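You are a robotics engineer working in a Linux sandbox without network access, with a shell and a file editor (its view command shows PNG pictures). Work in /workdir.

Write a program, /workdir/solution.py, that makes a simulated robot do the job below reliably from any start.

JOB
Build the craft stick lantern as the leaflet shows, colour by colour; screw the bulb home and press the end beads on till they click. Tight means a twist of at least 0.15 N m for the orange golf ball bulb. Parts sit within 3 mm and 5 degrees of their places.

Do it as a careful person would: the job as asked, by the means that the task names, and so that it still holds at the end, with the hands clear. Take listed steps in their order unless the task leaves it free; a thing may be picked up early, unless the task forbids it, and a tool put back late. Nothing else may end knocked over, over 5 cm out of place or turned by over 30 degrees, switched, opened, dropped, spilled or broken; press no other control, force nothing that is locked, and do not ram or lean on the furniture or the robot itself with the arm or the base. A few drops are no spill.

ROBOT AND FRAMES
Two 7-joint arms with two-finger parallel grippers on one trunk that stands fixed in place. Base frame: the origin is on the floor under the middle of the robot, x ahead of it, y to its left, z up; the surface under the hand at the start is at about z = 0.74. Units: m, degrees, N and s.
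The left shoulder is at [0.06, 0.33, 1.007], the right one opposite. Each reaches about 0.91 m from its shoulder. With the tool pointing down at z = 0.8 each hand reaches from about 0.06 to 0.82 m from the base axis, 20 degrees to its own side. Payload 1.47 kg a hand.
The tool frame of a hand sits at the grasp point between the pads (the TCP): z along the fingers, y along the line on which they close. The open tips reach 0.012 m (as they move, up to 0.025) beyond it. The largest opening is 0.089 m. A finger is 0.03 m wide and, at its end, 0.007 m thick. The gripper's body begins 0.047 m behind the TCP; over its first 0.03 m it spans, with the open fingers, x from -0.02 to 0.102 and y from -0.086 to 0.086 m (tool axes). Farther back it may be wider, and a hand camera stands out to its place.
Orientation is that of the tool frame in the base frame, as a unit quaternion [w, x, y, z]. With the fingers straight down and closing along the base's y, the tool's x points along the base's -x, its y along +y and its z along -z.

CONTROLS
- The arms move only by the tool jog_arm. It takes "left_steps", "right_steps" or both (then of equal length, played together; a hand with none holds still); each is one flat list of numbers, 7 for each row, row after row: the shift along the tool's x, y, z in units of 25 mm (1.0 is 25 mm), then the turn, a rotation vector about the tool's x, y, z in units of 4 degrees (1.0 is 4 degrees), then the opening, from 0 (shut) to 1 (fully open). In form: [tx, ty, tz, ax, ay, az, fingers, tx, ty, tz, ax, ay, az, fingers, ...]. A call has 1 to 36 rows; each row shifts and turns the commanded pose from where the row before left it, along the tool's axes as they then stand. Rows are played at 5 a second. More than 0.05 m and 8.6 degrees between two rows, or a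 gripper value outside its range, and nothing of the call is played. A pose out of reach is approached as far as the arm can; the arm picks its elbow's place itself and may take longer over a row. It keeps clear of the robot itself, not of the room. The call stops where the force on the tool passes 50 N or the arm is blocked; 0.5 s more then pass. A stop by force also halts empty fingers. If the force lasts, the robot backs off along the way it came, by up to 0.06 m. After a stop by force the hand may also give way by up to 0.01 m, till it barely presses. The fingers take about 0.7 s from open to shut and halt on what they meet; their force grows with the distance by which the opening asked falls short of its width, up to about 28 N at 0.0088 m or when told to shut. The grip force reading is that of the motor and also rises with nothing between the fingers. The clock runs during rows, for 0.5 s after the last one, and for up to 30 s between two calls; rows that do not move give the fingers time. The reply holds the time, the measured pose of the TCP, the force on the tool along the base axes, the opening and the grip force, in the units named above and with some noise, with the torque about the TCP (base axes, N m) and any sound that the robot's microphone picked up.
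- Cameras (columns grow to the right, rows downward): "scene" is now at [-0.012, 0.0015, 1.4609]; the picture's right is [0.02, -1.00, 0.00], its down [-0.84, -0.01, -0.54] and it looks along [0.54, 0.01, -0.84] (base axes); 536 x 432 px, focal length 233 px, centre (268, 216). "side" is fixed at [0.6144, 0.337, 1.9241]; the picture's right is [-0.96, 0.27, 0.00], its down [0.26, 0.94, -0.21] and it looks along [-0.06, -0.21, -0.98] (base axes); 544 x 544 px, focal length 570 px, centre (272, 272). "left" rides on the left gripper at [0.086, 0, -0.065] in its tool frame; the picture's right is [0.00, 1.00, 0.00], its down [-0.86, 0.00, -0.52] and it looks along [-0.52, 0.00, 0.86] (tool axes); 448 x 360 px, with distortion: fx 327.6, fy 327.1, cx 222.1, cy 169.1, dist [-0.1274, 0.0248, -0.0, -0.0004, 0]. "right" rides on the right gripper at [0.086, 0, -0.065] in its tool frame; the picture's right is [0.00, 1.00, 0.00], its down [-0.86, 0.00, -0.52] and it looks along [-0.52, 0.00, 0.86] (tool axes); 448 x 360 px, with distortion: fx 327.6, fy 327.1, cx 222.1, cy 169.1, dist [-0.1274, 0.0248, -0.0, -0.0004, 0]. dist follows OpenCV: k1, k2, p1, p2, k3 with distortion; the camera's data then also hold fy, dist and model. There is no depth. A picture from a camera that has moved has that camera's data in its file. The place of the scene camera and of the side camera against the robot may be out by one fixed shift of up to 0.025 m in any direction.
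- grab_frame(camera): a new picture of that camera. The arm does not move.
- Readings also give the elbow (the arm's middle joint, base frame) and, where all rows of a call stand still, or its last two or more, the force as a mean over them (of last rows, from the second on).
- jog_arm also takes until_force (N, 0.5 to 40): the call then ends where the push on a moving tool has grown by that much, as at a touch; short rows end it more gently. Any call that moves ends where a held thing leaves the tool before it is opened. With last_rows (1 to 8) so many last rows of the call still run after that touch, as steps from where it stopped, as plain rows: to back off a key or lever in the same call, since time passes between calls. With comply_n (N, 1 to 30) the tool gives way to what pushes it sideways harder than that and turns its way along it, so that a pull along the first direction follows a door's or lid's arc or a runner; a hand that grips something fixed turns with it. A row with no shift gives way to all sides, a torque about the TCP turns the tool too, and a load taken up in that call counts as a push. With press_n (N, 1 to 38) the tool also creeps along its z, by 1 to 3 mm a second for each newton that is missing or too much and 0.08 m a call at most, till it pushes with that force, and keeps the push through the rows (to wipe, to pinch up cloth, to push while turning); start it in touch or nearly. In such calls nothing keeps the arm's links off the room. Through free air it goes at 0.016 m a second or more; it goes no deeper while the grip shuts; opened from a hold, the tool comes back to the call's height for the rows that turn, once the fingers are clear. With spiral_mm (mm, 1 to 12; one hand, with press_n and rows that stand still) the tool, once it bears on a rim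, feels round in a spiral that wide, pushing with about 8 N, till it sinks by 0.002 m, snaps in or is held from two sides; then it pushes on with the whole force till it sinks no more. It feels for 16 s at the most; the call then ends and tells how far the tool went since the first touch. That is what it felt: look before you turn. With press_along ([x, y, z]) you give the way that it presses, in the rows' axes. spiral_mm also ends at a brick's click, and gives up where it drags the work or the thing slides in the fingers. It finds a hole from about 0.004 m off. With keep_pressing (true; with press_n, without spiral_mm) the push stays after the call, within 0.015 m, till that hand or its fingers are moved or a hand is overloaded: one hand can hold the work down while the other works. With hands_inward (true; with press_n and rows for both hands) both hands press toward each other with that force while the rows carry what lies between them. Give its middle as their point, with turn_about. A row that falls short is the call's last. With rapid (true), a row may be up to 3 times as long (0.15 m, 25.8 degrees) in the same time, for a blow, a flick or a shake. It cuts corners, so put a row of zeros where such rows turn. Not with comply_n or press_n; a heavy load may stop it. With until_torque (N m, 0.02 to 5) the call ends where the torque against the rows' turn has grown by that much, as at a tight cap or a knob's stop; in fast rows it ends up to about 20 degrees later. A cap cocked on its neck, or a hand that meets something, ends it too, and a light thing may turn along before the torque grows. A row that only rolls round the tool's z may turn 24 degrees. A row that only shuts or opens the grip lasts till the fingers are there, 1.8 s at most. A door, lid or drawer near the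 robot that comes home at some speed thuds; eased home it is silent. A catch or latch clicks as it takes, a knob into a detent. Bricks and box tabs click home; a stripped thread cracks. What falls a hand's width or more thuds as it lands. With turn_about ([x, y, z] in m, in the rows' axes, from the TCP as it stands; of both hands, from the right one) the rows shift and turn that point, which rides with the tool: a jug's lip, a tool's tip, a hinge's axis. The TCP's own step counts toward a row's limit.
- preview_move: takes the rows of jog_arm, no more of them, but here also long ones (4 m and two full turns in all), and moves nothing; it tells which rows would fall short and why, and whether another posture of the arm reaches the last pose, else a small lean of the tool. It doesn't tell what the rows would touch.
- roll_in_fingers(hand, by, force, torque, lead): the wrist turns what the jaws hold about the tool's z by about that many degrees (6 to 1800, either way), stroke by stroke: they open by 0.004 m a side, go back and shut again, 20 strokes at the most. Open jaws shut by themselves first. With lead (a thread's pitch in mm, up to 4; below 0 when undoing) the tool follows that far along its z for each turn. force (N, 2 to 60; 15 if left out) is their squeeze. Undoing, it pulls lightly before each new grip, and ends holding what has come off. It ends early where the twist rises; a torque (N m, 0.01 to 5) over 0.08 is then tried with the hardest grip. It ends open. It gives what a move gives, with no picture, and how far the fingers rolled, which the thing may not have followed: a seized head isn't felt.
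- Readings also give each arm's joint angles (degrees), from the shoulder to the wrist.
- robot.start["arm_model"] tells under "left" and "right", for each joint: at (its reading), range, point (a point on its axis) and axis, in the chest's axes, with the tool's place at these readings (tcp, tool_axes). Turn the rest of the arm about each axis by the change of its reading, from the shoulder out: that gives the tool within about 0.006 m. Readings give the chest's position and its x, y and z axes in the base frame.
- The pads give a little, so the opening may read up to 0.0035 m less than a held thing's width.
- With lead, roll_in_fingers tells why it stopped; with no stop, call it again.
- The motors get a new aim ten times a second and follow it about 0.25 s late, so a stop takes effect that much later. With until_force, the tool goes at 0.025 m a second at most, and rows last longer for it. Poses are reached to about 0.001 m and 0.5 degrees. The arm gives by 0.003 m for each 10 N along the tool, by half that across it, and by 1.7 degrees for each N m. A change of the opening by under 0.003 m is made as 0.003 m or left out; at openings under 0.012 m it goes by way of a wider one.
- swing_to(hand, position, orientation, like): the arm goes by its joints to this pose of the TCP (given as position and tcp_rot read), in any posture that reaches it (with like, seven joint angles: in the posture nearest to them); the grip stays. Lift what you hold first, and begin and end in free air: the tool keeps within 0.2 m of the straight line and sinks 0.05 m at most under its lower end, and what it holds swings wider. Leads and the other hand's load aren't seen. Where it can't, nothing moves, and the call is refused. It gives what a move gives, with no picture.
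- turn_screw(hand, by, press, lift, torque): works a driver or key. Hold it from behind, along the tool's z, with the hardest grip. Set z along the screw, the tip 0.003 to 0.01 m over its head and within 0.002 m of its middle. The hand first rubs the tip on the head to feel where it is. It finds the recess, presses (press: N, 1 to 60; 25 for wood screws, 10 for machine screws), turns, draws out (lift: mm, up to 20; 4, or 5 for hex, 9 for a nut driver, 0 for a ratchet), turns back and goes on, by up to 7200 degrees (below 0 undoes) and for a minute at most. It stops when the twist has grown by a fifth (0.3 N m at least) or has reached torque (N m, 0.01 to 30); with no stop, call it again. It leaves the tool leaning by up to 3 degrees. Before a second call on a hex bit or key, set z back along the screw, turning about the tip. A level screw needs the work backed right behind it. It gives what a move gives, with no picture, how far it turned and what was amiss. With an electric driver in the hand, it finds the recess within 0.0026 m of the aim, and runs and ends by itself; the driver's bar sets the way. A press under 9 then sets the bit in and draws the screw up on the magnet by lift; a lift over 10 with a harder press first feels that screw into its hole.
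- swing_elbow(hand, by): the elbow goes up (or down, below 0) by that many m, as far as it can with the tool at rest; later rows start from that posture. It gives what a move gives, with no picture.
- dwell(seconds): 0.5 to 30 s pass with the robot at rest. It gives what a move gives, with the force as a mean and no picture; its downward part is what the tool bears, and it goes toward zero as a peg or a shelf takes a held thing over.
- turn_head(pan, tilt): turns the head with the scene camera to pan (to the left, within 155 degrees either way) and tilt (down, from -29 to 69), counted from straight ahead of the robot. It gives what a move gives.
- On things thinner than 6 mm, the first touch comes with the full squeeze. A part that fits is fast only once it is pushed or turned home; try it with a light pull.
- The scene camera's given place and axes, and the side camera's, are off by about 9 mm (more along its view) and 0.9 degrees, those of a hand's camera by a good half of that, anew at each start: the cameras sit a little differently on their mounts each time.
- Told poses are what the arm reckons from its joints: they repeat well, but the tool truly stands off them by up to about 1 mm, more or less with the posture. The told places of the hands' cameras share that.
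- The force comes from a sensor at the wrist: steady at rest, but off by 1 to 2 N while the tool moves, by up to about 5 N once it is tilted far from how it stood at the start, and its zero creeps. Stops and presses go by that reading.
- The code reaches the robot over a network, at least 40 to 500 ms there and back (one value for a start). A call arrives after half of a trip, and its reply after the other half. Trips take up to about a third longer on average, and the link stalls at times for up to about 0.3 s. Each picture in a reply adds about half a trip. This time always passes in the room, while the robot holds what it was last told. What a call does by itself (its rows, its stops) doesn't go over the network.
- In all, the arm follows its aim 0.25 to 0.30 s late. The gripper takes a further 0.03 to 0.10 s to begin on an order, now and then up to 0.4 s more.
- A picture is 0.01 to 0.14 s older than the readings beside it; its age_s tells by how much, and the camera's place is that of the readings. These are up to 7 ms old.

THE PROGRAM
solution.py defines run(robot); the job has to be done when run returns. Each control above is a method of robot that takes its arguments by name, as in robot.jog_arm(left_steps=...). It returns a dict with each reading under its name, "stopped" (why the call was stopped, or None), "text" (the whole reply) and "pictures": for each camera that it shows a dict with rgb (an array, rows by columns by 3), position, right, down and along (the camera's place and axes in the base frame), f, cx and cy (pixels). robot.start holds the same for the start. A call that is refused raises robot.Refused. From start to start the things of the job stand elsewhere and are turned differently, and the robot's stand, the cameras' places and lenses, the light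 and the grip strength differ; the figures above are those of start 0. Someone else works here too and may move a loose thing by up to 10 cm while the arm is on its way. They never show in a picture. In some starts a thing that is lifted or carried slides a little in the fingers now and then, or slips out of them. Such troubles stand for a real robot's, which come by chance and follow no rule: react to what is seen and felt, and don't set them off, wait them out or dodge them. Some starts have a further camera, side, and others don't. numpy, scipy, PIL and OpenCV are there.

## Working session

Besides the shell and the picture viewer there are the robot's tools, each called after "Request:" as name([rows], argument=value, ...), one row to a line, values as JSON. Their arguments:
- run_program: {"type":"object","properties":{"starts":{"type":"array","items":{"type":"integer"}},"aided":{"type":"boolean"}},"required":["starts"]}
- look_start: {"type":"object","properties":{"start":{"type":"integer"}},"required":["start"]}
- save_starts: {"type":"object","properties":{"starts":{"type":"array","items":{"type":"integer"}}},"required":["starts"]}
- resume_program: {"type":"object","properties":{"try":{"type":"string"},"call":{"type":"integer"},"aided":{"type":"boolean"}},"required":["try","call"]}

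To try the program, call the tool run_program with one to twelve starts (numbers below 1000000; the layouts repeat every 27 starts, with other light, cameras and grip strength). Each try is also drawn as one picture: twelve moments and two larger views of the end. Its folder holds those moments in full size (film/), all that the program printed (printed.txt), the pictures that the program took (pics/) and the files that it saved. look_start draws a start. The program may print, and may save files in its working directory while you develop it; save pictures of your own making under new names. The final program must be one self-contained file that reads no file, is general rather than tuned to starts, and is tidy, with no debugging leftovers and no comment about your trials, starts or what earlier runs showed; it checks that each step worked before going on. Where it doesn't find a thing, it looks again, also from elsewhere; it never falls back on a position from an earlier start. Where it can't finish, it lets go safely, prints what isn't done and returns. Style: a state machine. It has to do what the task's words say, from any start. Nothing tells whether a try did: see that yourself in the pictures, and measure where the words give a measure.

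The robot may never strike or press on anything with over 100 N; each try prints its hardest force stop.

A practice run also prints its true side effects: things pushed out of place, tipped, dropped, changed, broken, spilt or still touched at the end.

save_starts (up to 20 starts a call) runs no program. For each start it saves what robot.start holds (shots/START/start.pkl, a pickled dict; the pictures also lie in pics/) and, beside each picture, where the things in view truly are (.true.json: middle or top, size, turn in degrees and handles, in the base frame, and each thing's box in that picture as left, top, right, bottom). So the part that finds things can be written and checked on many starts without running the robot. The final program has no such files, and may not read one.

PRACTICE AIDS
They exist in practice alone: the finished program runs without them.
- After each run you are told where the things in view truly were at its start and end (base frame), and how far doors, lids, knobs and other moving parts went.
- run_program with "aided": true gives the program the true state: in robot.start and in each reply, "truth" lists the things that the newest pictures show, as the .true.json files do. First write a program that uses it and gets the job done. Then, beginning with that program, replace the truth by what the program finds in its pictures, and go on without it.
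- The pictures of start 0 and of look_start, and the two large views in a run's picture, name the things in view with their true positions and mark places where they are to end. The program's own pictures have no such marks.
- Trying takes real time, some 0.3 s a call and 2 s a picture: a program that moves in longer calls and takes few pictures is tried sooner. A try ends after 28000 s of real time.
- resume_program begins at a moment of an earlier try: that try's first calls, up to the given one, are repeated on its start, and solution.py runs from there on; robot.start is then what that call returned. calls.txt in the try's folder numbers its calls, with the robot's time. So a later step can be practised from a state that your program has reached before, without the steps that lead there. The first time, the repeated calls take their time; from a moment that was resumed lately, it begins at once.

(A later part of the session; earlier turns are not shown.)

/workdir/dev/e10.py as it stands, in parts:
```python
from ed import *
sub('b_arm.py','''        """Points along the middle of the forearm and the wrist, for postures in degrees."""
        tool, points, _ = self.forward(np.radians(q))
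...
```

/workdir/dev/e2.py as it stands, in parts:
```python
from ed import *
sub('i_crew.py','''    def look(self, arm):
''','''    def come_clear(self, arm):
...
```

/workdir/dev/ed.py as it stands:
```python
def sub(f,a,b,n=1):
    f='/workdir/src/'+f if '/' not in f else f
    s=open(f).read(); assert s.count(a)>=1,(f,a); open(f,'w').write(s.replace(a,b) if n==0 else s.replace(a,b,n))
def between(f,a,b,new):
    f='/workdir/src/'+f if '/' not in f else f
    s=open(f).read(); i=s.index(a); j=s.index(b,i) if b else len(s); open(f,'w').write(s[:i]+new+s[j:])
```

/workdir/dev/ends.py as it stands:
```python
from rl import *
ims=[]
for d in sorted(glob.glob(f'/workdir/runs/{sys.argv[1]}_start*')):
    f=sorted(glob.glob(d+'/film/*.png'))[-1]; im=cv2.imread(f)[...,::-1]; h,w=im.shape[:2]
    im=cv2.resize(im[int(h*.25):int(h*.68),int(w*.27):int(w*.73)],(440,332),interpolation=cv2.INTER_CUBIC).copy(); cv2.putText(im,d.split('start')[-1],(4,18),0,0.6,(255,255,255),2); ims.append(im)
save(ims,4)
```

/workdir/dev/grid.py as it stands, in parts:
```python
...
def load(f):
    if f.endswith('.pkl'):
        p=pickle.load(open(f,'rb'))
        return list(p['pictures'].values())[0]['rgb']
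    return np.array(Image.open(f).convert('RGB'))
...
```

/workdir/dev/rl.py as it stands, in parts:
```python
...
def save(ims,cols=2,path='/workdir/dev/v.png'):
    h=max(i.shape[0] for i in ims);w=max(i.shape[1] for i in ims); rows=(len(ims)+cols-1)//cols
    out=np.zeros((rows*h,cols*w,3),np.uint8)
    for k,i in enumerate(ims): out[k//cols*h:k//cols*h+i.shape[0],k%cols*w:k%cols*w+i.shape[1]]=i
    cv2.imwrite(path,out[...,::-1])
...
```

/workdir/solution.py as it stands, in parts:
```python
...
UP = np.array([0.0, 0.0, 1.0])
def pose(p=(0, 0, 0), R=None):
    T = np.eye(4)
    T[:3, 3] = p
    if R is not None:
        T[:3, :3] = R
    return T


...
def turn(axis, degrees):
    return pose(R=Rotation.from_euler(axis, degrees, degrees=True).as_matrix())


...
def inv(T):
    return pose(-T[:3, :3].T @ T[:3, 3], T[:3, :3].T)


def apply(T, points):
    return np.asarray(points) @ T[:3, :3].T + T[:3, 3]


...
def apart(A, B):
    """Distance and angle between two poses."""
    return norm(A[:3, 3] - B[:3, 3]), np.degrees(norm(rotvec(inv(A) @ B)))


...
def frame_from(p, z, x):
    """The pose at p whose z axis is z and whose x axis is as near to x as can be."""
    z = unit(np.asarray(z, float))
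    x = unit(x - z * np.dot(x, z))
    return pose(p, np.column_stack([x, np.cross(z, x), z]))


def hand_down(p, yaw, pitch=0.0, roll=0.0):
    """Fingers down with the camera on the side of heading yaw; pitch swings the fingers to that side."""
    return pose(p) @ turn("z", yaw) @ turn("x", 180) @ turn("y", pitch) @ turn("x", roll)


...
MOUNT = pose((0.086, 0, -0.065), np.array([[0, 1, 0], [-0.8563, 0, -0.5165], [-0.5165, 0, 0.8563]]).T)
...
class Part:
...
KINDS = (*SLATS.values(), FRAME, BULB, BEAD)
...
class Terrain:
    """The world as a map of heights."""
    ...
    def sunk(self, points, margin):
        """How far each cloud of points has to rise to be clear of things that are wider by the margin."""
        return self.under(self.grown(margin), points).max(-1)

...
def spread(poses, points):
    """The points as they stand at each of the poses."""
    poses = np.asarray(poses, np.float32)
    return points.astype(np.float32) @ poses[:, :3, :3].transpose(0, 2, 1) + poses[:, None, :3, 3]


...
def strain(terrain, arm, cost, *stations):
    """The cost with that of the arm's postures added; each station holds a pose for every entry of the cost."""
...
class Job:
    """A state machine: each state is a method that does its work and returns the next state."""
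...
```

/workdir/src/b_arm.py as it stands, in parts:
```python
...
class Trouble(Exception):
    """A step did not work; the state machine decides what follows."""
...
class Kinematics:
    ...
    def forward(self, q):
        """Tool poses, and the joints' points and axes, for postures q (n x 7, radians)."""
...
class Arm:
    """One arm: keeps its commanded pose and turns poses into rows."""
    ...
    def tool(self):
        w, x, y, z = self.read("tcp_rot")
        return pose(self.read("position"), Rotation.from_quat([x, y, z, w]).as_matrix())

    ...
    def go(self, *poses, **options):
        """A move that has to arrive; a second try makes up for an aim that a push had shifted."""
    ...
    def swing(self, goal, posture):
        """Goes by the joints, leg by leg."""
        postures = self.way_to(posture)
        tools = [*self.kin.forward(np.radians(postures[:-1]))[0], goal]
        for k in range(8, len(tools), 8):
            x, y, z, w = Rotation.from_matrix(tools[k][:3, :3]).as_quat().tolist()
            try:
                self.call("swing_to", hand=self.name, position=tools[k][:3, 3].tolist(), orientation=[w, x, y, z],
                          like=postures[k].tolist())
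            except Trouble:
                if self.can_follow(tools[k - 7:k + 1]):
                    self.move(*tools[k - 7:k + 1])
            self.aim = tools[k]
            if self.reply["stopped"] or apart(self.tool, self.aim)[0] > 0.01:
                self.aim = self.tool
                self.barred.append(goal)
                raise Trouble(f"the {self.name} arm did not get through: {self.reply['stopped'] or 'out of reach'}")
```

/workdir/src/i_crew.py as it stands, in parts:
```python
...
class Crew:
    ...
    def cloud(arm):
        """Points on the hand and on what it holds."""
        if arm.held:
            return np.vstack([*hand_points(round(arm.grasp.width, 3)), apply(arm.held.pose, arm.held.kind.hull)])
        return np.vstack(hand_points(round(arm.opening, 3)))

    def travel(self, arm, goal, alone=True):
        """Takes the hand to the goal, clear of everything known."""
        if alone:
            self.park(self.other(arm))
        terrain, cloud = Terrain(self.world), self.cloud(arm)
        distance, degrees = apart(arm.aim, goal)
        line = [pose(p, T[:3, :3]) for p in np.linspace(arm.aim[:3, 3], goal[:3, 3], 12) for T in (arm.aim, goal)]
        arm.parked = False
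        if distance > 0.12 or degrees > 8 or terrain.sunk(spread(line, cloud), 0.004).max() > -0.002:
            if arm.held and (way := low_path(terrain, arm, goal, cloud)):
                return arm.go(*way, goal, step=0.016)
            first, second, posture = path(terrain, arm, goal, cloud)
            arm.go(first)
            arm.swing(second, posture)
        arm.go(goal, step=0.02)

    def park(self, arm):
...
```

```bash
cd /workdir/dev && python - <<'E'
from ed import sub
sub('b_arm.py', '''        """Goes by the joints, leg by leg."""
''', '''        """Goes by the joints, leg by leg; it halts and gives False where a leg ends in an unforeseen posture."""
''')
sub('b_arm.py', '''        for k in range(8, len(tools), 8):
            x, y, z, w''', '''        for k in range(8, len(tools), 8):
            if np.abs(self.joints - postures[k - 8]).max() > 8:
                return False
            x, y, z, w''')
sub('b_arm.py', '''                raise Trouble(f"the {self.name} arm did not get through: {self.reply['stopped'] or 'out of reach'}")
''', '''                raise Trouble(f"the {self.name} arm did not get through: {self.reply['stopped'] or 'out of reach'}")
        return True
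''')
sub('i_crew.py', '''            first, second, posture = path(terrain, arm, goal, cloud)
            arm.go(first)
            arm.swing(second, posture)
        arm.go(goal, step=0.02)
''', '''            self.swing_over(terrain, arm, goal, cloud)
        arm.go(goal, step=0.02)

    @staticmethod
    def swing_over(terrain, arm, goal, cloud):
        """Up and across to above the goal; a swing is always planned from the posture that the arm really has."""
        for _ in range(8):
            first, second, posture = path(terrain, arm, goal, cloud)
            if apart(first, arm.aim)[0] > 0.001:
                arm.go(first)
            elif arm.swing(second, posture):
                return
        arm.barred.append(goal)
        raise Trouble(f"the {arm.name} arm does not keep to its way")
''')
E
cd /workdir; python dev/lint.py; awk 'length>120{print FILENAME": "FNR}' src/*.py; grep -n "\.swing(" src/*.py; tail -34 src/b_arm.py
cat src/*.py > solution.py && cat >> solution.py <<'E'


def run(robot):
    import pickle, time
    np.set_printoptions(precision=3, suppress=True, linewidth=200)
    d = pickle.load(open('/workdir/runs/035_start10016/snaps.pkl', 'rb'))
    robot.start.setdefault('arm_model', d['start']['arm_model'])
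    job = Job(robot); w = job.world; K = {k.name: k for k in KINDS}; crew = job.crew
    w.built = [Part(K[a], b) for a, b in d['snaps'][-1][2]['built']]; w.surveyed = True
    w.base = pose((0.479, -0.12, w.table)) @ turn('z', 22)
    arm = crew.right; home = arm.aim; crew.left.parked = True
    for a in crew.arms: a.opening = 0.07
    t = Terrain(w); rng = np.random.default_rng(1); cloud = crew.cloud(arm)
    v = apply(turn("z", 210) @ turn("y", 20), UP)
    goals = [(arm, frame_from(np.array([0.555, -0.764, 0.753]) + 0.198 * v, -v, np.array([0, 1.0, 0])) @ turn("z", 270) @ inv(MOUNT))]
    for a in (crew.right, crew.left):
        n = 0
        while n < 70:
            T = hand_down((rng.uniform(0.3, 0.8), a.side * rng.uniform(-0.3, 0.5), rng.uniform(0.8, 0.9)), rng.uniform(0, 360), rng.uniform(0, 62))
            if t.sunk(apply(T, cloud), 0.025) < -0.02 and strain(t, a, [0], T[None])[0] < 4: goals.append((a, T)); n += 1
    stats = dict(paths=0, cpu=0, refused=0, halts=0, trouble=0, worst=0)
    global path
    plan, swing, call = path, Arm.swing, Arm.call
    def path(*a):
        stats['paths'] += 1; t0 = time.process_time()
        try: return plan(*a)
        finally: stats['cpu'] += time.process_time() - t0
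    def swing2(a, *b):
        ok = swing(a, *b); stats['halts'] += not ok; return ok
    def call2(a, control, **kw):
        before = a.joints
        try: r = call(a, control, **kw)
        except Trouble: stats['refused'] += 1; raise
        if control == 'swing_to':
            q = np.linspace(before, a.joints, 30); s = t.sunk(spread(a.kin.forward(np.radians(q))[0], cloud), 0.012).max()
            if s > -0.008: print('close', round(s, 3), before, np.round(kw['like']), a.joints)
        return r
    Arm.swing, Arm.call = swing2, call2
    for n, (a, T) in enumerate(goals):
        try: crew.travel(a, T)
        except Trouble as e: stats['trouble'] += 1; print(n, e, a.tool[:3, 3], a.joints, T[:3, 3])
    print(stats)
E
```

```text
src/i_crew.py:44:            elif arm.swing(second, posture):
    def grip(self, opening):
        if abs(opening - self.opening) > 1e-4:
            self.move(opening=opening, rest=1)

    def way_to(self, posture):
        """Postures on the way, eight to a leg; a swing keeps to a leg only if that is short and nearly straight."""
        for legs in range(int(np.abs(posture - self.joints).max() / 100) + 1, 9):
            postures = np.linspace(self.joints, posture, 1 + 8 * legs)
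            points = self.kin.forward(np.radians(postures))[0][:, :3, 3]
            first, middle, last = points[:-1:8], points[4::8], points[8::8]
            if norm(middle - (first + last) / 2).max() < 0.1 and (np.minimum(first, last) - middle)[:, 2].max() < 0.025:
                break
        return postures

    def swing(self, goal, posture):
        """Goes by the joints, leg by leg; it halts and gives False where a leg ends in an unforeseen posture."""
        postures = self.way_to(posture)
        tools = [*self.kin.forward(np.radians(postures[:-1]))[0], goal]
        for k in range(8, len(tools), 8):
            if np.abs(self.joints - postures[k - 8]).max() > 8:
                return False
            x, y, z, w = Rotation.from_matrix(tools[k][:3, :3]).as_quat().tolist()
            try:
                self.call("swing_to", hand=self.name, position=tools[k][:3, 3].tolist(), orientation=[w, x, y, z],
                          like=postures[k].tolist())
            except Trouble:
                if self.can_follow(tools[k - 7:k + 1]):
                    self.move(*tools[k - 7:k + 1])
            self.aim = tools[k]
            if self.reply["stopped"] or apart(self.tool, self.aim)[0] > 0.01:
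                self.aim = self.tool
                self.barred.append(goal)
                raise Trouble(f"the {self.name} arm did not get through: {self.reply['stopped'] or 'out of reach'}")
        return True
```

Request:
resume_program(try="036_start20019", call=920)

```text
start 20019: the program ran to its end; ended at 2261 s after 312 calls; force stops 0; side effects: none; picture: runs/042_start20019/film.png
truly, at the start (base frame, m): lantern base middle [0.485, -0.121, 0.813], turned -155.0 degrees; green slat middle [0.587, 0.264, 0.756], turned -85.0 degrees; green slat middle [0.401, -0.317, 0.748], turned -46.0 degrees; yellow slat middle [0.501, 0.256, 0.756], turned -85.0 degrees; yellow slat middle [0.729, 0.297, 0.752], turned -101.0 degrees; red slat middle [0.642, -0.34, 0.756], turned -90.0 degrees; red slat middle [0.63, 0.267, 0.756], turned -85.0 degrees; green slat middle [0.555, -0.34, 0.756], turned -90.0 degrees; green slat middle [0.544, 0.26, 0.756], turned -85.0 degrees; yellow slat middle [0.51, 0.151, 0.752], turned 6.0 degrees; yellow slat middle [0.685, -0.34, 0.756], turned -90.0 degrees; red slat middle [0.674, 0.297, 0.756], turned -84.0 degrees; red slat middle [0.599, -0.34, 0.756], turned -90.0 degrees; handle frame middle [0.708, 0.012, 0.769], turned 92.0 degrees; orange golf ball bulb middle [0.759, -0.465, 0.762], turned 80.0 degrees; blue end bead middle [0.728, -0.285, 0.757], turned 90.0 degrees
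truly, at the end (base frame, m): lantern base middle [0.479, -0.12, 0.813], turned -158.0 degrees; green slat middle [0.423, -0.142, 0.821], turned 112.0 degrees; green slat middle [0.456, -0.065, 0.775], turned 22.0 degrees; yellow slat middle [0.424, -0.143, 0.791], turned 112.0 degrees; yellow slat middle [0.457, -0.065, 0.836], turned -158.0 degrees; red slat middle [0.423, -0.142, 0.851], turned 112.0 degrees; red slat middle [0.534, -0.098, 0.851], turned 112.0 degrees; green slat middle [0.534, -0.098, 0.821], turned -68.0 degrees; green slat middle [0.502, -0.176, 0.775], turned 22.0 degrees; yellow slat middle [0.502, -0.176, 0.836], turned -158.0 degrees; yellow slat middle [0.535, -0.098, 0.791], turned 112.0 degrees; red slat middle [0.501, -0.176, 0.806], turned 22.0 degrees; red slat middle [0.457, -0.065, 0.806], turned -158.0 degrees; handle frame middle [0.479, -0.121, 0.883], turned 22.0 degrees; orange golf ball bulb middle [0.479, -0.12, 0.833], turned 17.0 degrees; blue end bead middle [0.513, -0.042, 0.884], turned 113.0 degrees
{'paths': 174, 'cpu': 19.344414604999987, 'refused': 0, 'halts': 2, 'trouble': 0, 'worst': 0}
```

```bash
cd /workdir && cp solution.py dev/probe_swing3.py; cp bak/final_036.py solution.py
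```

```text
(no output)
```

```bash
cd /workdir && cp -r src bak/src_043 && cat src/*.py > solution.py && cp solution.py bak/final_043.py && python -B -c "import solution; print('ok')"
```

```text
ok
```

Request:
run_program(starts=[30025,30027,30029,30031,30033,30035,30036,30037,30043,30045,30047,30049])

```text
start 30025: the program ran to its end; ended at 1238 s after 827 calls; force stops 0; side effects: none; picture: runs/043_start30025/film.png
truly, at the start (base frame, m): lantern base middle [0.499, 0.003, 0.813], turned 136.0 degrees; green slat middle [0.592, 0.35, 0.756], turned -84.0 degrees; green slat middle [0.482, -0.245, 0.752], turned 130.0 degrees; yellow slat middle [0.506, 0.34, 0.756], turned -84.0 degrees; yellow slat middle [0.744, 0.287, 0.756], turned -83.0 degrees; red slat middle [0.642, -0.217, 0.756], turned -87.0 degrees; red slat middle [0.635, 0.355, 0.756], turned -84.0 degrees; green slat middle [0.555, -0.222, 0.756], turned -87.0 degrees; green slat middle [0.549, 0.345, 0.756], turned -84.0 degrees; yellow slat middle [0.627, 0.233, 0.756], turned 6.0 degrees; yellow slat middle [0.685, -0.215, 0.756], turned -87.0 degrees; red slat middle [0.678, 0.36, 0.756], turned -84.0 degrees; red slat middle [0.599, -0.219, 0.756], turned -87.0 degrees; handle frame middle [0.772, 0.049, 0.773], turned -96.0 degrees; orange golf ball bulb middle [0.636, -0.327, 0.785], turned 93.0 degrees; blue end bead middle [0.734, -0.15, 0.757], turned 87.0 degrees
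truly, at the end (base frame, m): lantern base middle [0.499, 0.003, 0.813], turned 136.0 degrees; green slat middle [0.457, -0.04, 0.821], turned -45.0 degrees; green slat middle [0.542, -0.039, 0.775], turned 45.0 degrees; yellow slat middle [0.543, -0.039, 0.836], turned 46.0 degrees; yellow slat middle [0.541, 0.046, 0.791], turned 136.0 degrees; red slat middle [0.456, 0.045, 0.806], turned 46.0 degrees; red slat middle [0.458, -0.04, 0.851], turned 135.0 degrees; green slat middle [0.457, 0.045, 0.775], turned 45.0 degrees; green slat middle [0.542, 0.046, 0.821], turned 136.0 degrees; yellow slat middle [0.457, -0.04, 0.791], turned -44.0 degrees; yellow slat middle [0.457, 0.045, 0.836], turned 46.0 degrees; red slat middle [0.542, 0.045, 0.851], turned -45.0 degrees; red slat middle [0.542, -0.04, 0.806], turned 46.0 degrees; handle frame middle [0.5, 0.003, 0.883], turned -134.0 degrees; orange golf ball bulb middle [0.499, 0.003, 0.833], turned -141.0 degrees; blue end bead middle [0.414, 0.002, 0.884], turned -122.0 degrees
The lantern is built.

start 30027: the program ran to its end; ended at 1382 s after 850 calls; force stops 0; side effects: none; picture: runs/043_start30027/film.png
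truly, at the start (base frame, m): lantern base middle [0.55, -0.041, 0.813], turned -176.0 degrees; green slat middle [0.6, 0.275, 0.756], turned -88.0 degrees; green slat middle [0.369, -0.323, 0.748], turned 47.0 degrees; yellow slat middle [0.491, 0.2, 0.752], turned -98.0 degrees; yellow slat middle [0.73, 0.279, 0.756], turned -88.0 degrees; red slat middle [0.642, -0.34, 0.756], turned -90.0 degrees; red slat middle [0.643, 0.276, 0.756], turned -88.0 degrees; green slat middle [0.508, -0.331, 0.756], turned 89.0 degrees; green slat middle [0.557, 0.273, 0.756], turned -88.0 degrees; yellow slat middle [0.626, 0.155, 0.756], turned 2.0 degrees; yellow slat middle [0.685, -0.34, 0.756], turned -90.0 degrees; red slat middle [0.686, 0.277, 0.756], turned -88.0 degrees; red slat middle [0.599, -0.34, 0.756], turned -90.0 degrees; handle frame middle [0.833, -0.026, 0.769], turned 172.0 degrees; orange golf ball bulb middle [0.63, -0.45, 0.785], turned 90.0 degrees; blue end bead middle [0.728, -0.285, 0.757], turned 90.0 degrees
truly, at the end (base frame, m): lantern base middle [0.549, -0.041, 0.813], turned -178.0 degrees; green slat middle [0.548, 0.019, 0.821], turned -178.0 degrees; green slat middle [0.609, -0.039, 0.775], turned 91.0 degrees; yellow slat middle [0.551, -0.1, 0.791], turned 2.0 degrees; yellow slat middle [0.49, -0.043, 0.836], turned 92.0 degrees; red slat middle [0.551, -0.101, 0.851], turned -178.0 degrees; red slat middle [0.609, -0.039, 0.806], turned 92.0 degrees; green slat middle [0.551, -0.101, 0.821], turned 2.0 degrees; green slat middle [0.489, -0.042, 0.775], turned -88.0 degrees; yellow slat middle [0.548, 0.019, 0.791], turned 2.0 degrees; yellow slat middle [0.609, -0.039, 0.836], turned -88.0 degrees; red slat middle [0.489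, -0.042, 0.806], turned -88.0 degrees; red slat middle [0.547, 0.019, 0.851], turned -178.0 degrees; handle frame middle [0.549, -0.041, 0.883], turned 92.0 degrees; orange golf ball bulb middle [0.549, -0.041, 0.833], turned 78.0 degrees; blue end bead middle [0.488, 0.017, 0.884], turned -179.0 degrees
pick: the green slat is not where it was
The lantern is built.

start 30029: the program ran to its end; ended at 1449 s after 936 calls; force stops 0; side effects: none; picture: runs/043_start30029/film.png
truly, at the start (base frame, m): lantern base middle [0.496, 0.045, 0.813], turned 176.0 degrees; green slat middle [0.496, 0.229, 0.748], turned 145.0 degrees; green slat middle [0.48, -0.258, 0.752], turned 118.0 degrees; yellow slat middle [0.504, 0.419, 0.752], turned 98.0 degrees; yellow slat middle [0.787, 0.31, 0.748], turned 89.0 degrees; red slat middle [0.642, -0.24, 0.756], turned -90.0 degrees; red slat middle [0.642, 0.377, 0.756], turned -90.0 degrees; green slat middle [0.555, -0.24, 0.756], turned -90.0 degrees; green slat middle [0.556, 0.378, 0.756], turned -90.0 degrees; yellow slat middle [0.658, 0.227, 0.752], turned 136.0 degrees; yellow slat middle [0.685, -0.24, 0.756], turned -90.0 degrees; red slat middle [0.685, 0.377, 0.756], turned -90.0 degrees; red slat middle [0.598, -0.24, 0.756], turned -90.0 degrees; handle frame middle [0.839, 0.068, 0.769], turned 53.0 degrees; orange golf ball bulb middle [0.704, -0.411, 0.759], turned -99.0 degrees; blue end bead middle [0.746, -0.181, 0.757], turned -118.0 degrees
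truly, at the end (base frame, m): lantern base middle [0.496, 0.046, 0.813], turned 173.0 degrees; green slat middle [0.488, -0.014, 0.821], turned 173.0 degrees; green slat middle [0.436, 0.054, 0.775], turned 82.0 degrees; yellow slat middle [0.488, -0.013, 0.791], turned -7.0 degrees; yellow slat middle [0.556, 0.039, 0.836], turned 83.0 degrees; red slat middle [0.503, 0.105, 0.851], turned -7.0 degrees; red slat middle [0.555, 0.038, 0.806], turned -97.0 degrees; green slat middle [0.503, 0.105, 0.821], turned -7.0 degrees; green slat middle [0.555, 0.038, 0.775], turned -97.0 degrees; yellow slat middle [0.504, 0.105, 0.791], turned 173.0 degrees; yellow slat middle [0.436, 0.054, 0.836], turned 83.0 degrees; red slat middle [0.436, 0.054, 0.806], turned -97.0 degrees; red slat middle [0.488, -0.014, 0.851], turned -7.0 degrees; handle frame middle [0.496, 0.046, 0.883], turned 83.0 degrees; orange golf ball bulb middle [0.496, 0.046, 0.833], turned 50.0 degrees; blue end bead middle [0.428, -0.006, 0.884], turned -124.0 degrees
pick: the bead is not where it was
The lantern is built.

start 30031: the program ran to its end; ended at 1404 s after 899 calls; force stops 0; side effects: none; picture: runs/043_start30031/film.png
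truly, at the start (base frame, m): lantern base middle [0.519, -0.136, 0.813], turned -174.0 degrees; green slat middle [0.601, 0.253, 0.756], turned -92.0 degrees; green slat middle [0.353, -0.317, 0.748], turned 56.0 degrees; yellow slat middle [0.504, 0.288, 0.756], turned 93.0 degrees; yellow slat middle [0.654, 0.066, 0.748], turned -179.0 degrees; red slat middle [0.642, -0.358, 0.756], turned -92.0 degrees; red slat middle [0.644, 0.252, 0.756], turned -92.0 degrees; green slat middle [0.556, -0.356, 0.756], turned -92.0 degrees; green slat middle [0.558, 0.254, 0.756], turned -92.0 degrees; yellow slat middle [0.513, 0.115, 0.752], turned 82.0 degrees; yellow slat middle [0.686, -0.359, 0.756], turned -92.0 degrees; red slat middle [0.758, 0.229, 0.752], turned -94.0 degrees; red slat middle [0.599, -0.357, 0.756], turned -92.0 degrees; handle frame middle [0.731, -0.058, 0.773], turned 2.0 degrees; orange golf ball bulb middle [0.584, -0.472, 0.767], turned 97.0 degrees; blue end bead middle [0.752, -0.288, 0.757], turned -94.0 degrees
truly, at the end (base frame, m): lantern base middle [0.519, -0.136, 0.813], turned -174.0 degrees; green slat middle [0.526, -0.195, 0.821], turned 6.0 degrees; green slat middle [0.579, -0.129, 0.775], turned 97.0 degrees; yellow slat middle [0.513, -0.076, 0.791], turned 6.0 degrees; yellow slat middle [0.46, -0.143, 0.836], turned 96.0 degrees; red slat middle [0.46, -0.142, 0.806], turned 96.0 degrees; red slat middle [0.513, -0.077, 0.851], turned -174.0 degrees; green slat middle [0.513, -0.076, 0.821], turned -174.0 degrees; green slat middle [0.46, -0.143, 0.775], turned 96.0 degrees; yellow slat middle [0.526, -0.195, 0.791], turned 6.0 degrees; yellow slat middle [0.579, -0.129, 0.836], turned -84.0 degrees; red slat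 middle [0.526, -0.195, 0.851], turned -174.0 degrees; red slat middle [0.579, -0.13, 0.806], turned -83.0 degrees; handle frame middle [0.52, -0.135, 0.883], turned -84.0 degrees; orange golf ball bulb middle [0.519, -0.136, 0.833], turned 40.0 degrees; blue end bead middle [0.453, -0.083, 0.884], turned -37.0 degrees
mount: the right hand did not get through: stopped in row 26 (right hand): the held thing left the tool; the commanded pose is now the measured one
The lantern is built.

start 30033: the program ran to its end; ended at 1624 s after 921 calls; force stops 0; side effects: none; picture: runs/043_start30033/film.png
truly, at the start (base frame, m): lantern base middle [0.546, 0.082, 0.813], turned 26.0 degrees; green slat middle [0.648, 0.374, 0.756], turned -87.0 degrees; green slat middle [0.463, -0.152, 0.748], turned -75.0 degrees; yellow slat middle [0.562, 0.37, 0.756], turned -87.0 degrees; yellow slat middle [0.777, 0.381, 0.756], turned -87.0 degrees; red slat middle [0.692, -0.19, 0.756], turned -90.0 degrees; red slat middle [0.691, 0.377, 0.756], turned -87.0 degrees; green slat middle [0.605, -0.19, 0.756], turned -90.0 degrees; green slat middle [0.605, 0.372, 0.756], turned -87.0 degrees; yellow slat middle [0.676, 0.256, 0.756], turned 3.0 degrees; yellow slat middle [0.735, -0.19, 0.756], turned -90.0 degrees; red slat middle [0.734, 0.379, 0.756], turned -87.0 degrees; red slat middle [0.648, -0.19, 0.756], turned -90.0 degrees; handle frame middle [0.866, 0.161, 0.769], turned 142.0 degrees; orange golf ball bulb middle [0.626, -0.319, 0.767], turned 18.0 degrees; blue end bead middle [0.834, -0.108, 0.749], turned -13.0 degrees
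truly, at the end (base frame, m): lantern base middle [0.546, 0.082, 0.813], turned 26.0 degrees; green slat middle [0.519, 0.136, 0.821], turned 26.0 degrees; green slat middle [0.492, 0.055, 0.775], turned 116.0 degrees; yellow slat middle [0.572, 0.028, 0.791], turned -153.0 degrees; yellow slat middle [0.6, 0.109, 0.836], turned 117.0 degrees; red slat middle [0.519, 0.136, 0.851], turned -154.0 degrees; red slat middle [0.6, 0.109, 0.806], turned -63.0 degrees; green slat middle [0.6, 0.108, 0.775], turned -64.0 degrees; green slat middle [0.572, 0.028, 0.821], turned 26.0 degrees; yellow slat middle [0.52, 0.136, 0.791], turned 27.0 degrees; yellow slat middle [0.493, 0.056, 0.836], turned -64.0 degrees; red slat middle [0.492, 0.056, 0.806], turned -64.0 degrees; red slat middle [0.572, 0.029, 0.851], turned 26.0 degrees; handle frame middle [0.546, 0.082, 0.883], turned 116.0 degrees; orange golf ball bulb middle [0.546, 0.082, 0.833], turned 57.0 degrees; blue end bead middle [0.573, 0.162, 0.884], turned -167.0 degrees
set_down: the right hand did not get through: stopped in row 15 (right hand): the held thing left the tool; the commanded pose is now the measured one
pick: the right hand did not get through: stopped in row 5 (right hand): the held thing left the tool; the commanded pose is now the measured one
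The lantern is built.

start 30035: the program ran to its end; ended at 1277 s after 809 calls; force stops 0; side effects: none; picture: runs/043_start30035/film.png
truly, at the start (base frame, m): lantern base middle [0.573, -0.007, 0.813], turned -105.0 degrees; green slat middle [0.586, 0.286, 0.756], turned -86.0 degrees; green slat middle [0.486, -0.24, 0.752], turned -60.0 degrees; yellow slat middle [0.494, 0.31, 0.756], turned 99.0 degrees; yellow slat middle [0.73, 0.294, 0.756], turned 99.0 degrees; red slat middle [0.642, -0.29, 0.756], turned -90.0 degrees; red slat middle [0.629, 0.289, 0.756], turned -86.0 degrees; green slat middle [0.555, -0.29, 0.756], turned -90.0 degrees; green slat middle [0.543, 0.283, 0.756], turned -86.0 degrees; yellow slat middle [0.755, 0.157, 0.752], turned -12.0 degrees; yellow slat middle [0.685, -0.29, 0.756], turned -90.0 degrees; red slat middle [0.672, 0.292, 0.756], turned -86.0 degrees; red slat middle [0.599, -0.29, 0.756], turned -90.0 degrees; handle frame middle [0.818, 0.028, 0.769], turned 96.0 degrees; orange golf ball bulb middle [0.604, -0.473, 0.759], turned -83.0 degrees; blue end bead middle [0.723, -0.206, 0.757], turned -94.0 degrees
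truly, at the end (base frame, m): lantern base middle [0.574, -0.01, 0.813], turned -106.0 degrees; green slat middle [0.558, -0.067, 0.821], turned 164.0 degrees; green slat middle [0.516, 0.007, 0.775], turned -106.0 degrees; yellow slat middle [0.591, 0.048, 0.791], turned -16.0 degrees; yellow slat middle [0.557, -0.067, 0.791], turned -16.0 degrees; red slat middle [0.632, -0.027, 0.806], turned 74.0 degrees; red slat middle [0.517, 0.007, 0.806], turned 74.0 degrees; green slat middle [0.633, -0.027, 0.775], turned -106.0 degrees; green slat middle [0.591, 0.048, 0.821], turned -16.0 degrees; yellow slat middle [0.633, -0.027, 0.836], turned -106.0 degrees; yellow slat middle [0.517, 0.006, 0.836], turned -106.0 degrees; red slat middle [0.558, -0.068, 0.851], turned -16.0 degrees; red slat middle [0.591, 0.047, 0.851], turned -16.0 degrees; handle frame middle [0.575, -0.01, 0.883], turned 74.0 degrees; orange golf ball bulb middle [0.574, -0.01, 0.833], turned 32.0 degrees; blue end bead middle [0.5, -0.051, 0.884], turned 24.0 degrees
The lantern is built.

start 30036: the program ran to its end; ended at 1623 s after 896 calls; force stops 0; side effects: none; picture: runs/043_start30036/film.png
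truly, at the start (base frame, m): lantern base middle [0.485, -0.121, 0.813], turned -155.0 degrees; green slat middle [0.587, 0.264, 0.756], turned -85.0 degrees; green slat middle [0.401, -0.317, 0.748], turned -46.0 degrees; yellow slat middle [0.501, 0.256, 0.756], turned -85.0 degrees; yellow slat middle [0.729, 0.297, 0.752], turned -101.0 degrees; red slat middle [0.642, -0.34, 0.756], turned -90.0 degrees; red slat middle [0.63, 0.267, 0.756], turned -85.0 degrees; green slat middle [0.555, -0.34, 0.756], turned -90.0 degrees; green slat middle [0.544, 0.26, 0.756], turned -85.0 degrees; yellow slat middle [0.51, 0.151, 0.752], turned 6.0 degrees; yellow slat middle [0.685, -0.34, 0.756], turned -90.0 degrees; red slat middle [0.674, 0.297, 0.756], turned -84.0 degrees; red slat middle [0.599, -0.34, 0.756], turned -90.0 degrees; handle frame middle [0.708, 0.012, 0.769], turned 92.0 degrees; orange golf ball bulb middle [0.759, -0.465, 0.762], turned 80.0 degrees; blue end bead middle [0.728, -0.285, 0.757], turned 90.0 degrees
truly, at the end (base frame, m): lantern base middle [0.485, -0.121, 0.813], turned -155.0 degrees; green slat middle [0.511, -0.176, 0.775], turned -154.0 degrees; green slat middle [0.459, -0.067, 0.775], turned 25.0 degrees; yellow slat middle [0.431, -0.146, 0.791], turned 115.0 degrees; yellow slat middle [0.511, -0.175, 0.836], turned 25.0 degrees; red slat middle [0.431, -0.147, 0.851], turned 115.0 degrees; red slat middle [0.51, -0.176, 0.806], turned 25.0 degrees; green slat middle [0.54, -0.096, 0.821], turned -65.0 degrees; green slat middle [0.431, -0.147, 0.821], turned -65.0 degrees; yellow slat middle [0.54, -0.095, 0.791], turned -65.0 degrees; yellow slat middle [0.46, -0.067, 0.836], turned -155.0 degrees; red slat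 middle [0.459, -0.068, 0.806], turned -155.0 degrees; red slat middle [0.54, -0.095, 0.851], turned -65.0 degrees; handle frame middle [0.486, -0.122, 0.883], turned 25.0 degrees; orange golf ball bulb middle [0.485, -0.121, 0.833], turned 3.0 degrees; blue end bead middle [0.565, -0.15, 0.884], turned 56.0 degrees
The lantern is built.

start 30037: the program ran to its end; ended at 1302 s after 829 calls; force stops 0; side effects: none; picture: runs/043_start30037/film.png
truly, at the start (base frame, m): lantern base middle [0.498, 0.098, 0.813], turned 27.0 degrees; green slat middle [0.602, 0.463, 0.756], turned -87.0 degrees; green slat middle [0.504, -0.189, 0.756], turned 76.0 degrees; yellow slat middle [0.516, 0.458, 0.756], turned -87.0 degrees; yellow slat middle [0.747, 0.419, 0.756], turned 106.0 degrees; red slat middle [0.642, -0.14, 0.756], turned -90.0 degrees; red slat middle [0.645, 0.465, 0.756], turned -87.0 degrees; green slat middle [0.555, -0.14, 0.756], turned -90.0 degrees; green slat middle [0.559, 0.46, 0.756], turned -87.0 degrees; yellow slat middle [0.495, 0.308, 0.748], turned -31.0 degrees; yellow slat middle [0.685, -0.14, 0.756], turned -90.0 degrees; red slat middle [0.688, 0.468, 0.756], turned -87.0 degrees; red slat middle [0.598, -0.14, 0.756], turned -90.0 degrees; handle frame middle [0.787, 0.198, 0.769], turned -67.0 degrees; orange golf ball bulb middle [0.582, -0.272, 0.767], turned 55.0 degrees; blue end bead middle [0.728, -0.085, 0.757], turned 90.0 degrees
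truly, at the end (base frame, m): lantern base middle [0.498, 0.098, 0.813], turned 27.0 degrees; green slat middle [0.444, 0.071, 0.821], turned -63.0 degrees; green slat middle [0.525, 0.045, 0.775], turned 27.0 degrees; yellow slat middle [0.444, 0.071, 0.791], turned -63.0 degrees; yellow slat middle [0.552, 0.125, 0.791], turned -63.0 degrees; red slat middle [0.444, 0.071, 0.851], turned 117.0 degrees; red slat middle [0.525, 0.044, 0.806], turned -153.0 degrees; green slat middle [0.471, 0.152, 0.775], turned 27.0 degrees; green slat middle [0.552, 0.125, 0.821], turned -63.0 degrees; yellow slat middle [0.471, 0.152, 0.836], turned 27.0 degrees; yellow slat middle [0.525, 0.045, 0.836], turned 27.0 degrees; red slat middle [0.552, 0.125, 0.851], turned -63.0 degrees; red slat middle [0.472, 0.152, 0.806], turned 27.0 degrees; handle frame middle [0.499, 0.098, 0.883], turned -153.0 degrees; orange golf ball bulb middle [0.498, 0.098, 0.833], turned -30.0 degrees; blue end bead middle [0.525, 0.179, 0.884], turned 102.0 degrees
The lantern is built.

start 30043: the program ran to its end; ended at 1433 s after 874 calls; force stops 0; side effects: none; picture: runs/043_start30043/film.png
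truly, at the start (base frame, m): lantern base middle [0.633, 0.035, 0.813], turned -84.0 degrees; green slat middle [0.534, 0.2, 0.752], turned -135.0 degrees; green slat middle [0.573, -0.303, 0.756], turned 61.0 degrees; yellow slat middle [0.556, 0.36, 0.756], turned -87.0 degrees; yellow slat middle [0.772, 0.372, 0.756], turned -87.0 degrees; red slat middle [0.694, -0.234, 0.756], turned -88.0 degrees; red slat middle [0.685, 0.367, 0.756], turned -87.0 degrees; green slat middle [0.408, -0.265, 0.748], turned 70.0 degrees; green slat middle [0.599, 0.363, 0.756], turned -87.0 degrees; yellow slat middle [0.711, 0.225, 0.756], turned 1.0 degrees; yellow slat middle [0.737, -0.232, 0.756], turned -88.0 degrees; red slat middle [0.729, 0.369, 0.756], turned -87.0 degrees; red slat middle [0.651, -0.235, 0.756], turned -88.0 degrees; handle frame middle [0.893, 0.077, 0.769], turned -25.0 degrees; orange golf ball bulb middle [0.686, -0.344, 0.785], turned 92.0 degrees; blue end bead middle [0.778, -0.176, 0.757], turned 92.0 degrees
truly, at the end (base frame, m): lantern base middle [0.621, 0.101, 0.813], turned -85.0 degrees; green slat middle [0.627, 0.041, 0.821], turned 5.0 degrees; green slat middle [0.561, 0.095, 0.775], turned 96.0 degrees; yellow slat middle [0.615, 0.161, 0.791], turned 5.0 degrees; yellow slat middle [0.681, 0.106, 0.836], turned 95.0 degrees; red slat middle [0.627, 0.041, 0.851], turned 5.0 degrees; red slat middle [0.616, 0.161, 0.851], turned 5.0 degrees; green slat middle [0.615, 0.16, 0.821], turned -175.0 degrees; green slat middle [0.681, 0.107, 0.775], turned -85.0 degrees; yellow slat middle [0.561, 0.096, 0.836], turned -85.0 degrees; yellow slat middle [0.626, 0.042, 0.791], turned 5.0 degrees; red slat middle [0.68, 0.107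, 0.806], turned -85.0 degrees; red slat middle [0.561, 0.096, 0.806], turned 95.0 degrees; handle frame middle [0.621, 0.101, 0.883], turned 95.0 degrees; orange golf ball bulb middle [0.621, 0.101, 0.833], turned 107.0 degrees; blue end bead middle [0.675, 0.166, 0.884], turned 111.0 degrees
The lantern is built.

start 30045: the program ran to its end; ended at 1415 s after 911 calls; force stops 0; side effects: none; picture: runs/043_start30045/film.png
truly, at the start (base frame, m): lantern base middle [0.513, -0.033, 0.813], turned 67.0 degrees; green slat middle [0.593, 0.267, 0.756], turned -87.0 degrees; green slat middle [0.414, -0.34, 0.748], turned 54.0 degrees; yellow slat middle [0.506, 0.263, 0.756], turned -87.0 degrees; yellow slat middle [0.754, 0.258, 0.752], turned -62.0 degrees; red slat middle [0.642, -0.34, 0.756], turned -90.0 degrees; red slat middle [0.636, 0.269, 0.756], turned -87.0 degrees; green slat middle [0.555, -0.34, 0.756], turned -90.0 degrees; green slat middle [0.55, 0.265, 0.756], turned -87.0 degrees; yellow slat middle [0.531, 0.15, 0.752], turned -172.0 degrees; yellow slat middle [0.685, -0.34, 0.756], turned -90.0 degrees; red slat middle [0.679, 0.271, 0.756], turned -87.0 degrees; red slat middle [0.599, -0.34, 0.756], turned -90.0 degrees; handle frame middle [0.739, -0.001, 0.769], turned 109.0 degrees; orange golf ball bulb middle [0.574, -0.448, 0.767], turned 145.0 degrees; blue end bead middle [0.76, -0.282, 0.749], turned -29.0 degrees
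truly, at the end (base frame, m): lantern base middle [0.513, -0.033, 0.813], turned 66.0 degrees; green slat middle [0.458, -0.008, 0.775], turned 66.0 degrees; green slat middle [0.538, 0.021, 0.821], turned -24.0 degrees; yellow slat middle [0.459, -0.008, 0.836], turned -114.0 degrees; yellow slat middle [0.538, 0.021, 0.791], turned -25.0 degrees; red slat middle [0.458, -0.008, 0.806], turned 66.0 degrees; red slat middle [0.489, -0.088, 0.851], turned 156.0 degrees; green slat middle [0.568, -0.058, 0.775], turned 66.0 degrees; green slat middle [0.489, -0.087, 0.821], turned -25.0 degrees; yellow slat middle [0.489, -0.087, 0.791], turned 156.0 degrees; yellow slat middle [0.568, -0.057, 0.836], turned -114.0 degrees; red slat middle [0.539, 0.022, 0.851], turned 156.0 degrees; red slat middle [0.568, -0.058, 0.806], turned 66.0 degrees; handle frame middle [0.514, -0.033, 0.883], turned 66.0 degrees; orange golf ball bulb middle [0.513, -0.033, 0.833], turned 89.0 degrees; blue end bead middle [0.543, -0.112, 0.884], turned -8.0 degrees
mount: the right hand did not get through: stopped in row 7 (right hand): the held thing left the tool; the commanded pose is now the measured one
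pick: the green slat is not in the fingers
pick: the right hand did not get through: stopped in row 5 (right hand): the held thing left the tool; the commanded pose is now the measured one
The lantern is built.

start 30047: the program ran to its end; ended at 1563 s after 880 calls; force stops 0; side effects: none; picture: runs/043_start30047/film.png
truly, at the start (base frame, m): lantern base middle [0.536, -0.063, 0.813], turned 104.0 degrees; green slat middle [0.599, 0.274, 0.756], turned -95.0 degrees; green slat middle [0.4, -0.363, 0.748], turned -73.0 degrees; yellow slat middle [0.513, 0.281, 0.756], turned -95.0 degrees; yellow slat middle [0.728, 0.264, 0.756], turned -95.0 degrees; red slat middle [0.642, -0.34, 0.756], turned -90.0 degrees; red slat middle [0.642, 0.271, 0.756], turned -95.0 degrees; green slat middle [0.555, -0.34, 0.756], turned -90.0 degrees; green slat middle [0.556, 0.278, 0.756], turned -95.0 degrees; yellow slat middle [0.611, 0.153, 0.756], turned -5.0 degrees; yellow slat middle [0.685, -0.34, 0.756], turned -90.0 degrees; red slat middle [0.685, 0.267, 0.756], turned -95.0 degrees; red slat middle [0.602, -0.266, 0.752], turned -90.0 degrees; handle frame middle [0.752, 0.002, 0.769], turned -69.0 degrees; orange golf ball bulb middle [0.753, -0.472, 0.764], turned -33.0 degrees; blue end bead middle [0.785, -0.268, 0.749], turned 35.0 degrees
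truly, at the end (base frame, m): lantern base middle [0.536, -0.063, 0.813], turned 103.0 degrees; green slat middle [0.523, -0.005, 0.775], turned 13.0 degrees; green slat middle [0.595, -0.05, 0.821], turned -77.0 degrees; yellow slat middle [0.549, -0.122, 0.836], turned 12.0 degrees; yellow slat middle [0.595, -0.05, 0.791], turned -77.0 degrees; red slat middle [0.478, -0.076, 0.851], turned 103.0 degrees; red slat middle [0.549, -0.121, 0.806], turned 13.0 degrees; green slat middle [0.549, -0.122, 0.775], turned -168.0 degrees; green slat middle [0.477, -0.075, 0.821], turned 103.0 degrees; yellow slat middle [0.477, -0.076, 0.791], turned -78.0 degrees; yellow slat middle [0.523, -0.004, 0.836], turned -167.0 degrees; red slat middle [0.523, -0.005, 0.806], turned 12.0 degrees; red slat middle [0.595, -0.05, 0.851], turned -77.0 degrees; handle frame middle [0.536, -0.063, 0.883], turned 12.0 degrees; orange golf ball bulb middle [0.536, -0.063, 0.833], turned 24.0 degrees; blue end bead middle [0.608, -0.108, 0.884], turned 88.0 degrees
pick: the green slat is not where it was
The lantern is built.

start 30049: the program ran to its end; ended at 1331 s after 861 calls; force stops 0; side effects: none; picture: runs/043_start30049/film.png
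truly, at the start (base frame, m): lantern base middle [0.545, -0.104, 0.813], turned -145.0 degrees; green slat middle [0.597, 0.272, 0.756], turned -91.0 degrees; green slat middle [0.396, -0.322, 0.748], turned -14.0 degrees; yellow slat middle [0.49, 0.302, 0.756], turned 92.0 degrees; yellow slat middle [0.758, 0.297, 0.752], turned -66.0 degrees; red slat middle [0.642, -0.34, 0.756], turned -90.0 degrees; red slat middle [0.64, 0.271, 0.756], turned -91.0 degrees; green slat middle [0.555, -0.34, 0.756], turned -90.0 degrees; green slat middle [0.553, 0.273, 0.756], turned -91.0 degrees; yellow slat middle [0.493, 0.117, 0.752], turned 34.0 degrees; yellow slat middle [0.685, -0.34, 0.756], turned -90.0 degrees; red slat middle [0.683, 0.27, 0.756], turned -91.0 degrees; red slat middle [0.599, -0.34, 0.756], turned -90.0 degrees; handle frame middle [0.807, -0.009, 0.769], turned 128.0 degrees; orange golf ball bulb middle [0.68, -0.513, 0.761], turned -68.0 degrees; blue end bead middle [0.728, -0.285, 0.757], turned 90.0 degrees
truly, at the end (base frame, m): lantern base middle [0.544, -0.103, 0.813], turned -144.0 degrees; green slat middle [0.579, -0.152, 0.821], turned -144.0 degrees; green slat middle [0.593, -0.068, 0.775], turned -55.0 degrees; yellow slat middle [0.51, -0.054, 0.791], turned -144.0 degrees; yellow slat middle [0.495, -0.138, 0.836], turned -55.0 degrees; red slat middle [0.495, -0.138, 0.806], turned 126.0 degrees; red slat middle [0.51, -0.054, 0.851], turned 35.0 degrees; green slat middle [0.495, -0.138, 0.775], turned 126.0 degrees; green slat middle [0.51, -0.054, 0.821], turned -144.0 degrees; yellow slat middle [0.579, -0.152, 0.791], turned 36.0 degrees; yellow slat middle [0.594, -0.068, 0.836], turned 126.0 degrees; red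 slat middle [0.579, -0.152, 0.851], turned 36.0 degrees; red slat middle [0.593, -0.067, 0.806], turned -54.0 degrees; handle frame middle [0.544, -0.103, 0.883], turned 125.0 degrees; orange golf ball bulb middle [0.544, -0.103, 0.833], turned -14.0 degrees; blue end bead middle [0.558, -0.019, 0.884], turned 20.0 degrees
pick: the yellow slat is not where it was
The lantern is built.
```

```bash
cd /workdir/dev && python ends.py 043 && cp v.png v2.png && python - <<'E'
from rl import *
ims=[]
for f in sorted(glob.glob('/workdir/runs/043_start30043/film/*.png')):
    im=cv2.imread(f)[...,::-1]; im=cv2.resize(im[110:260,215:415],(320,240),interpolation=cv2.INTER_CUBIC).copy(); cv2.putText(im,f.split('/')[-1][:-4],(4,18),0,0.6,(255,0,0),2); ims.append(im)
save(ims,4,'/workdir/dev/v3.png')
E
cmp /workdir/solution.py /workdir/runs/043_start30049/solution.py && echo same
```

```text
same
```

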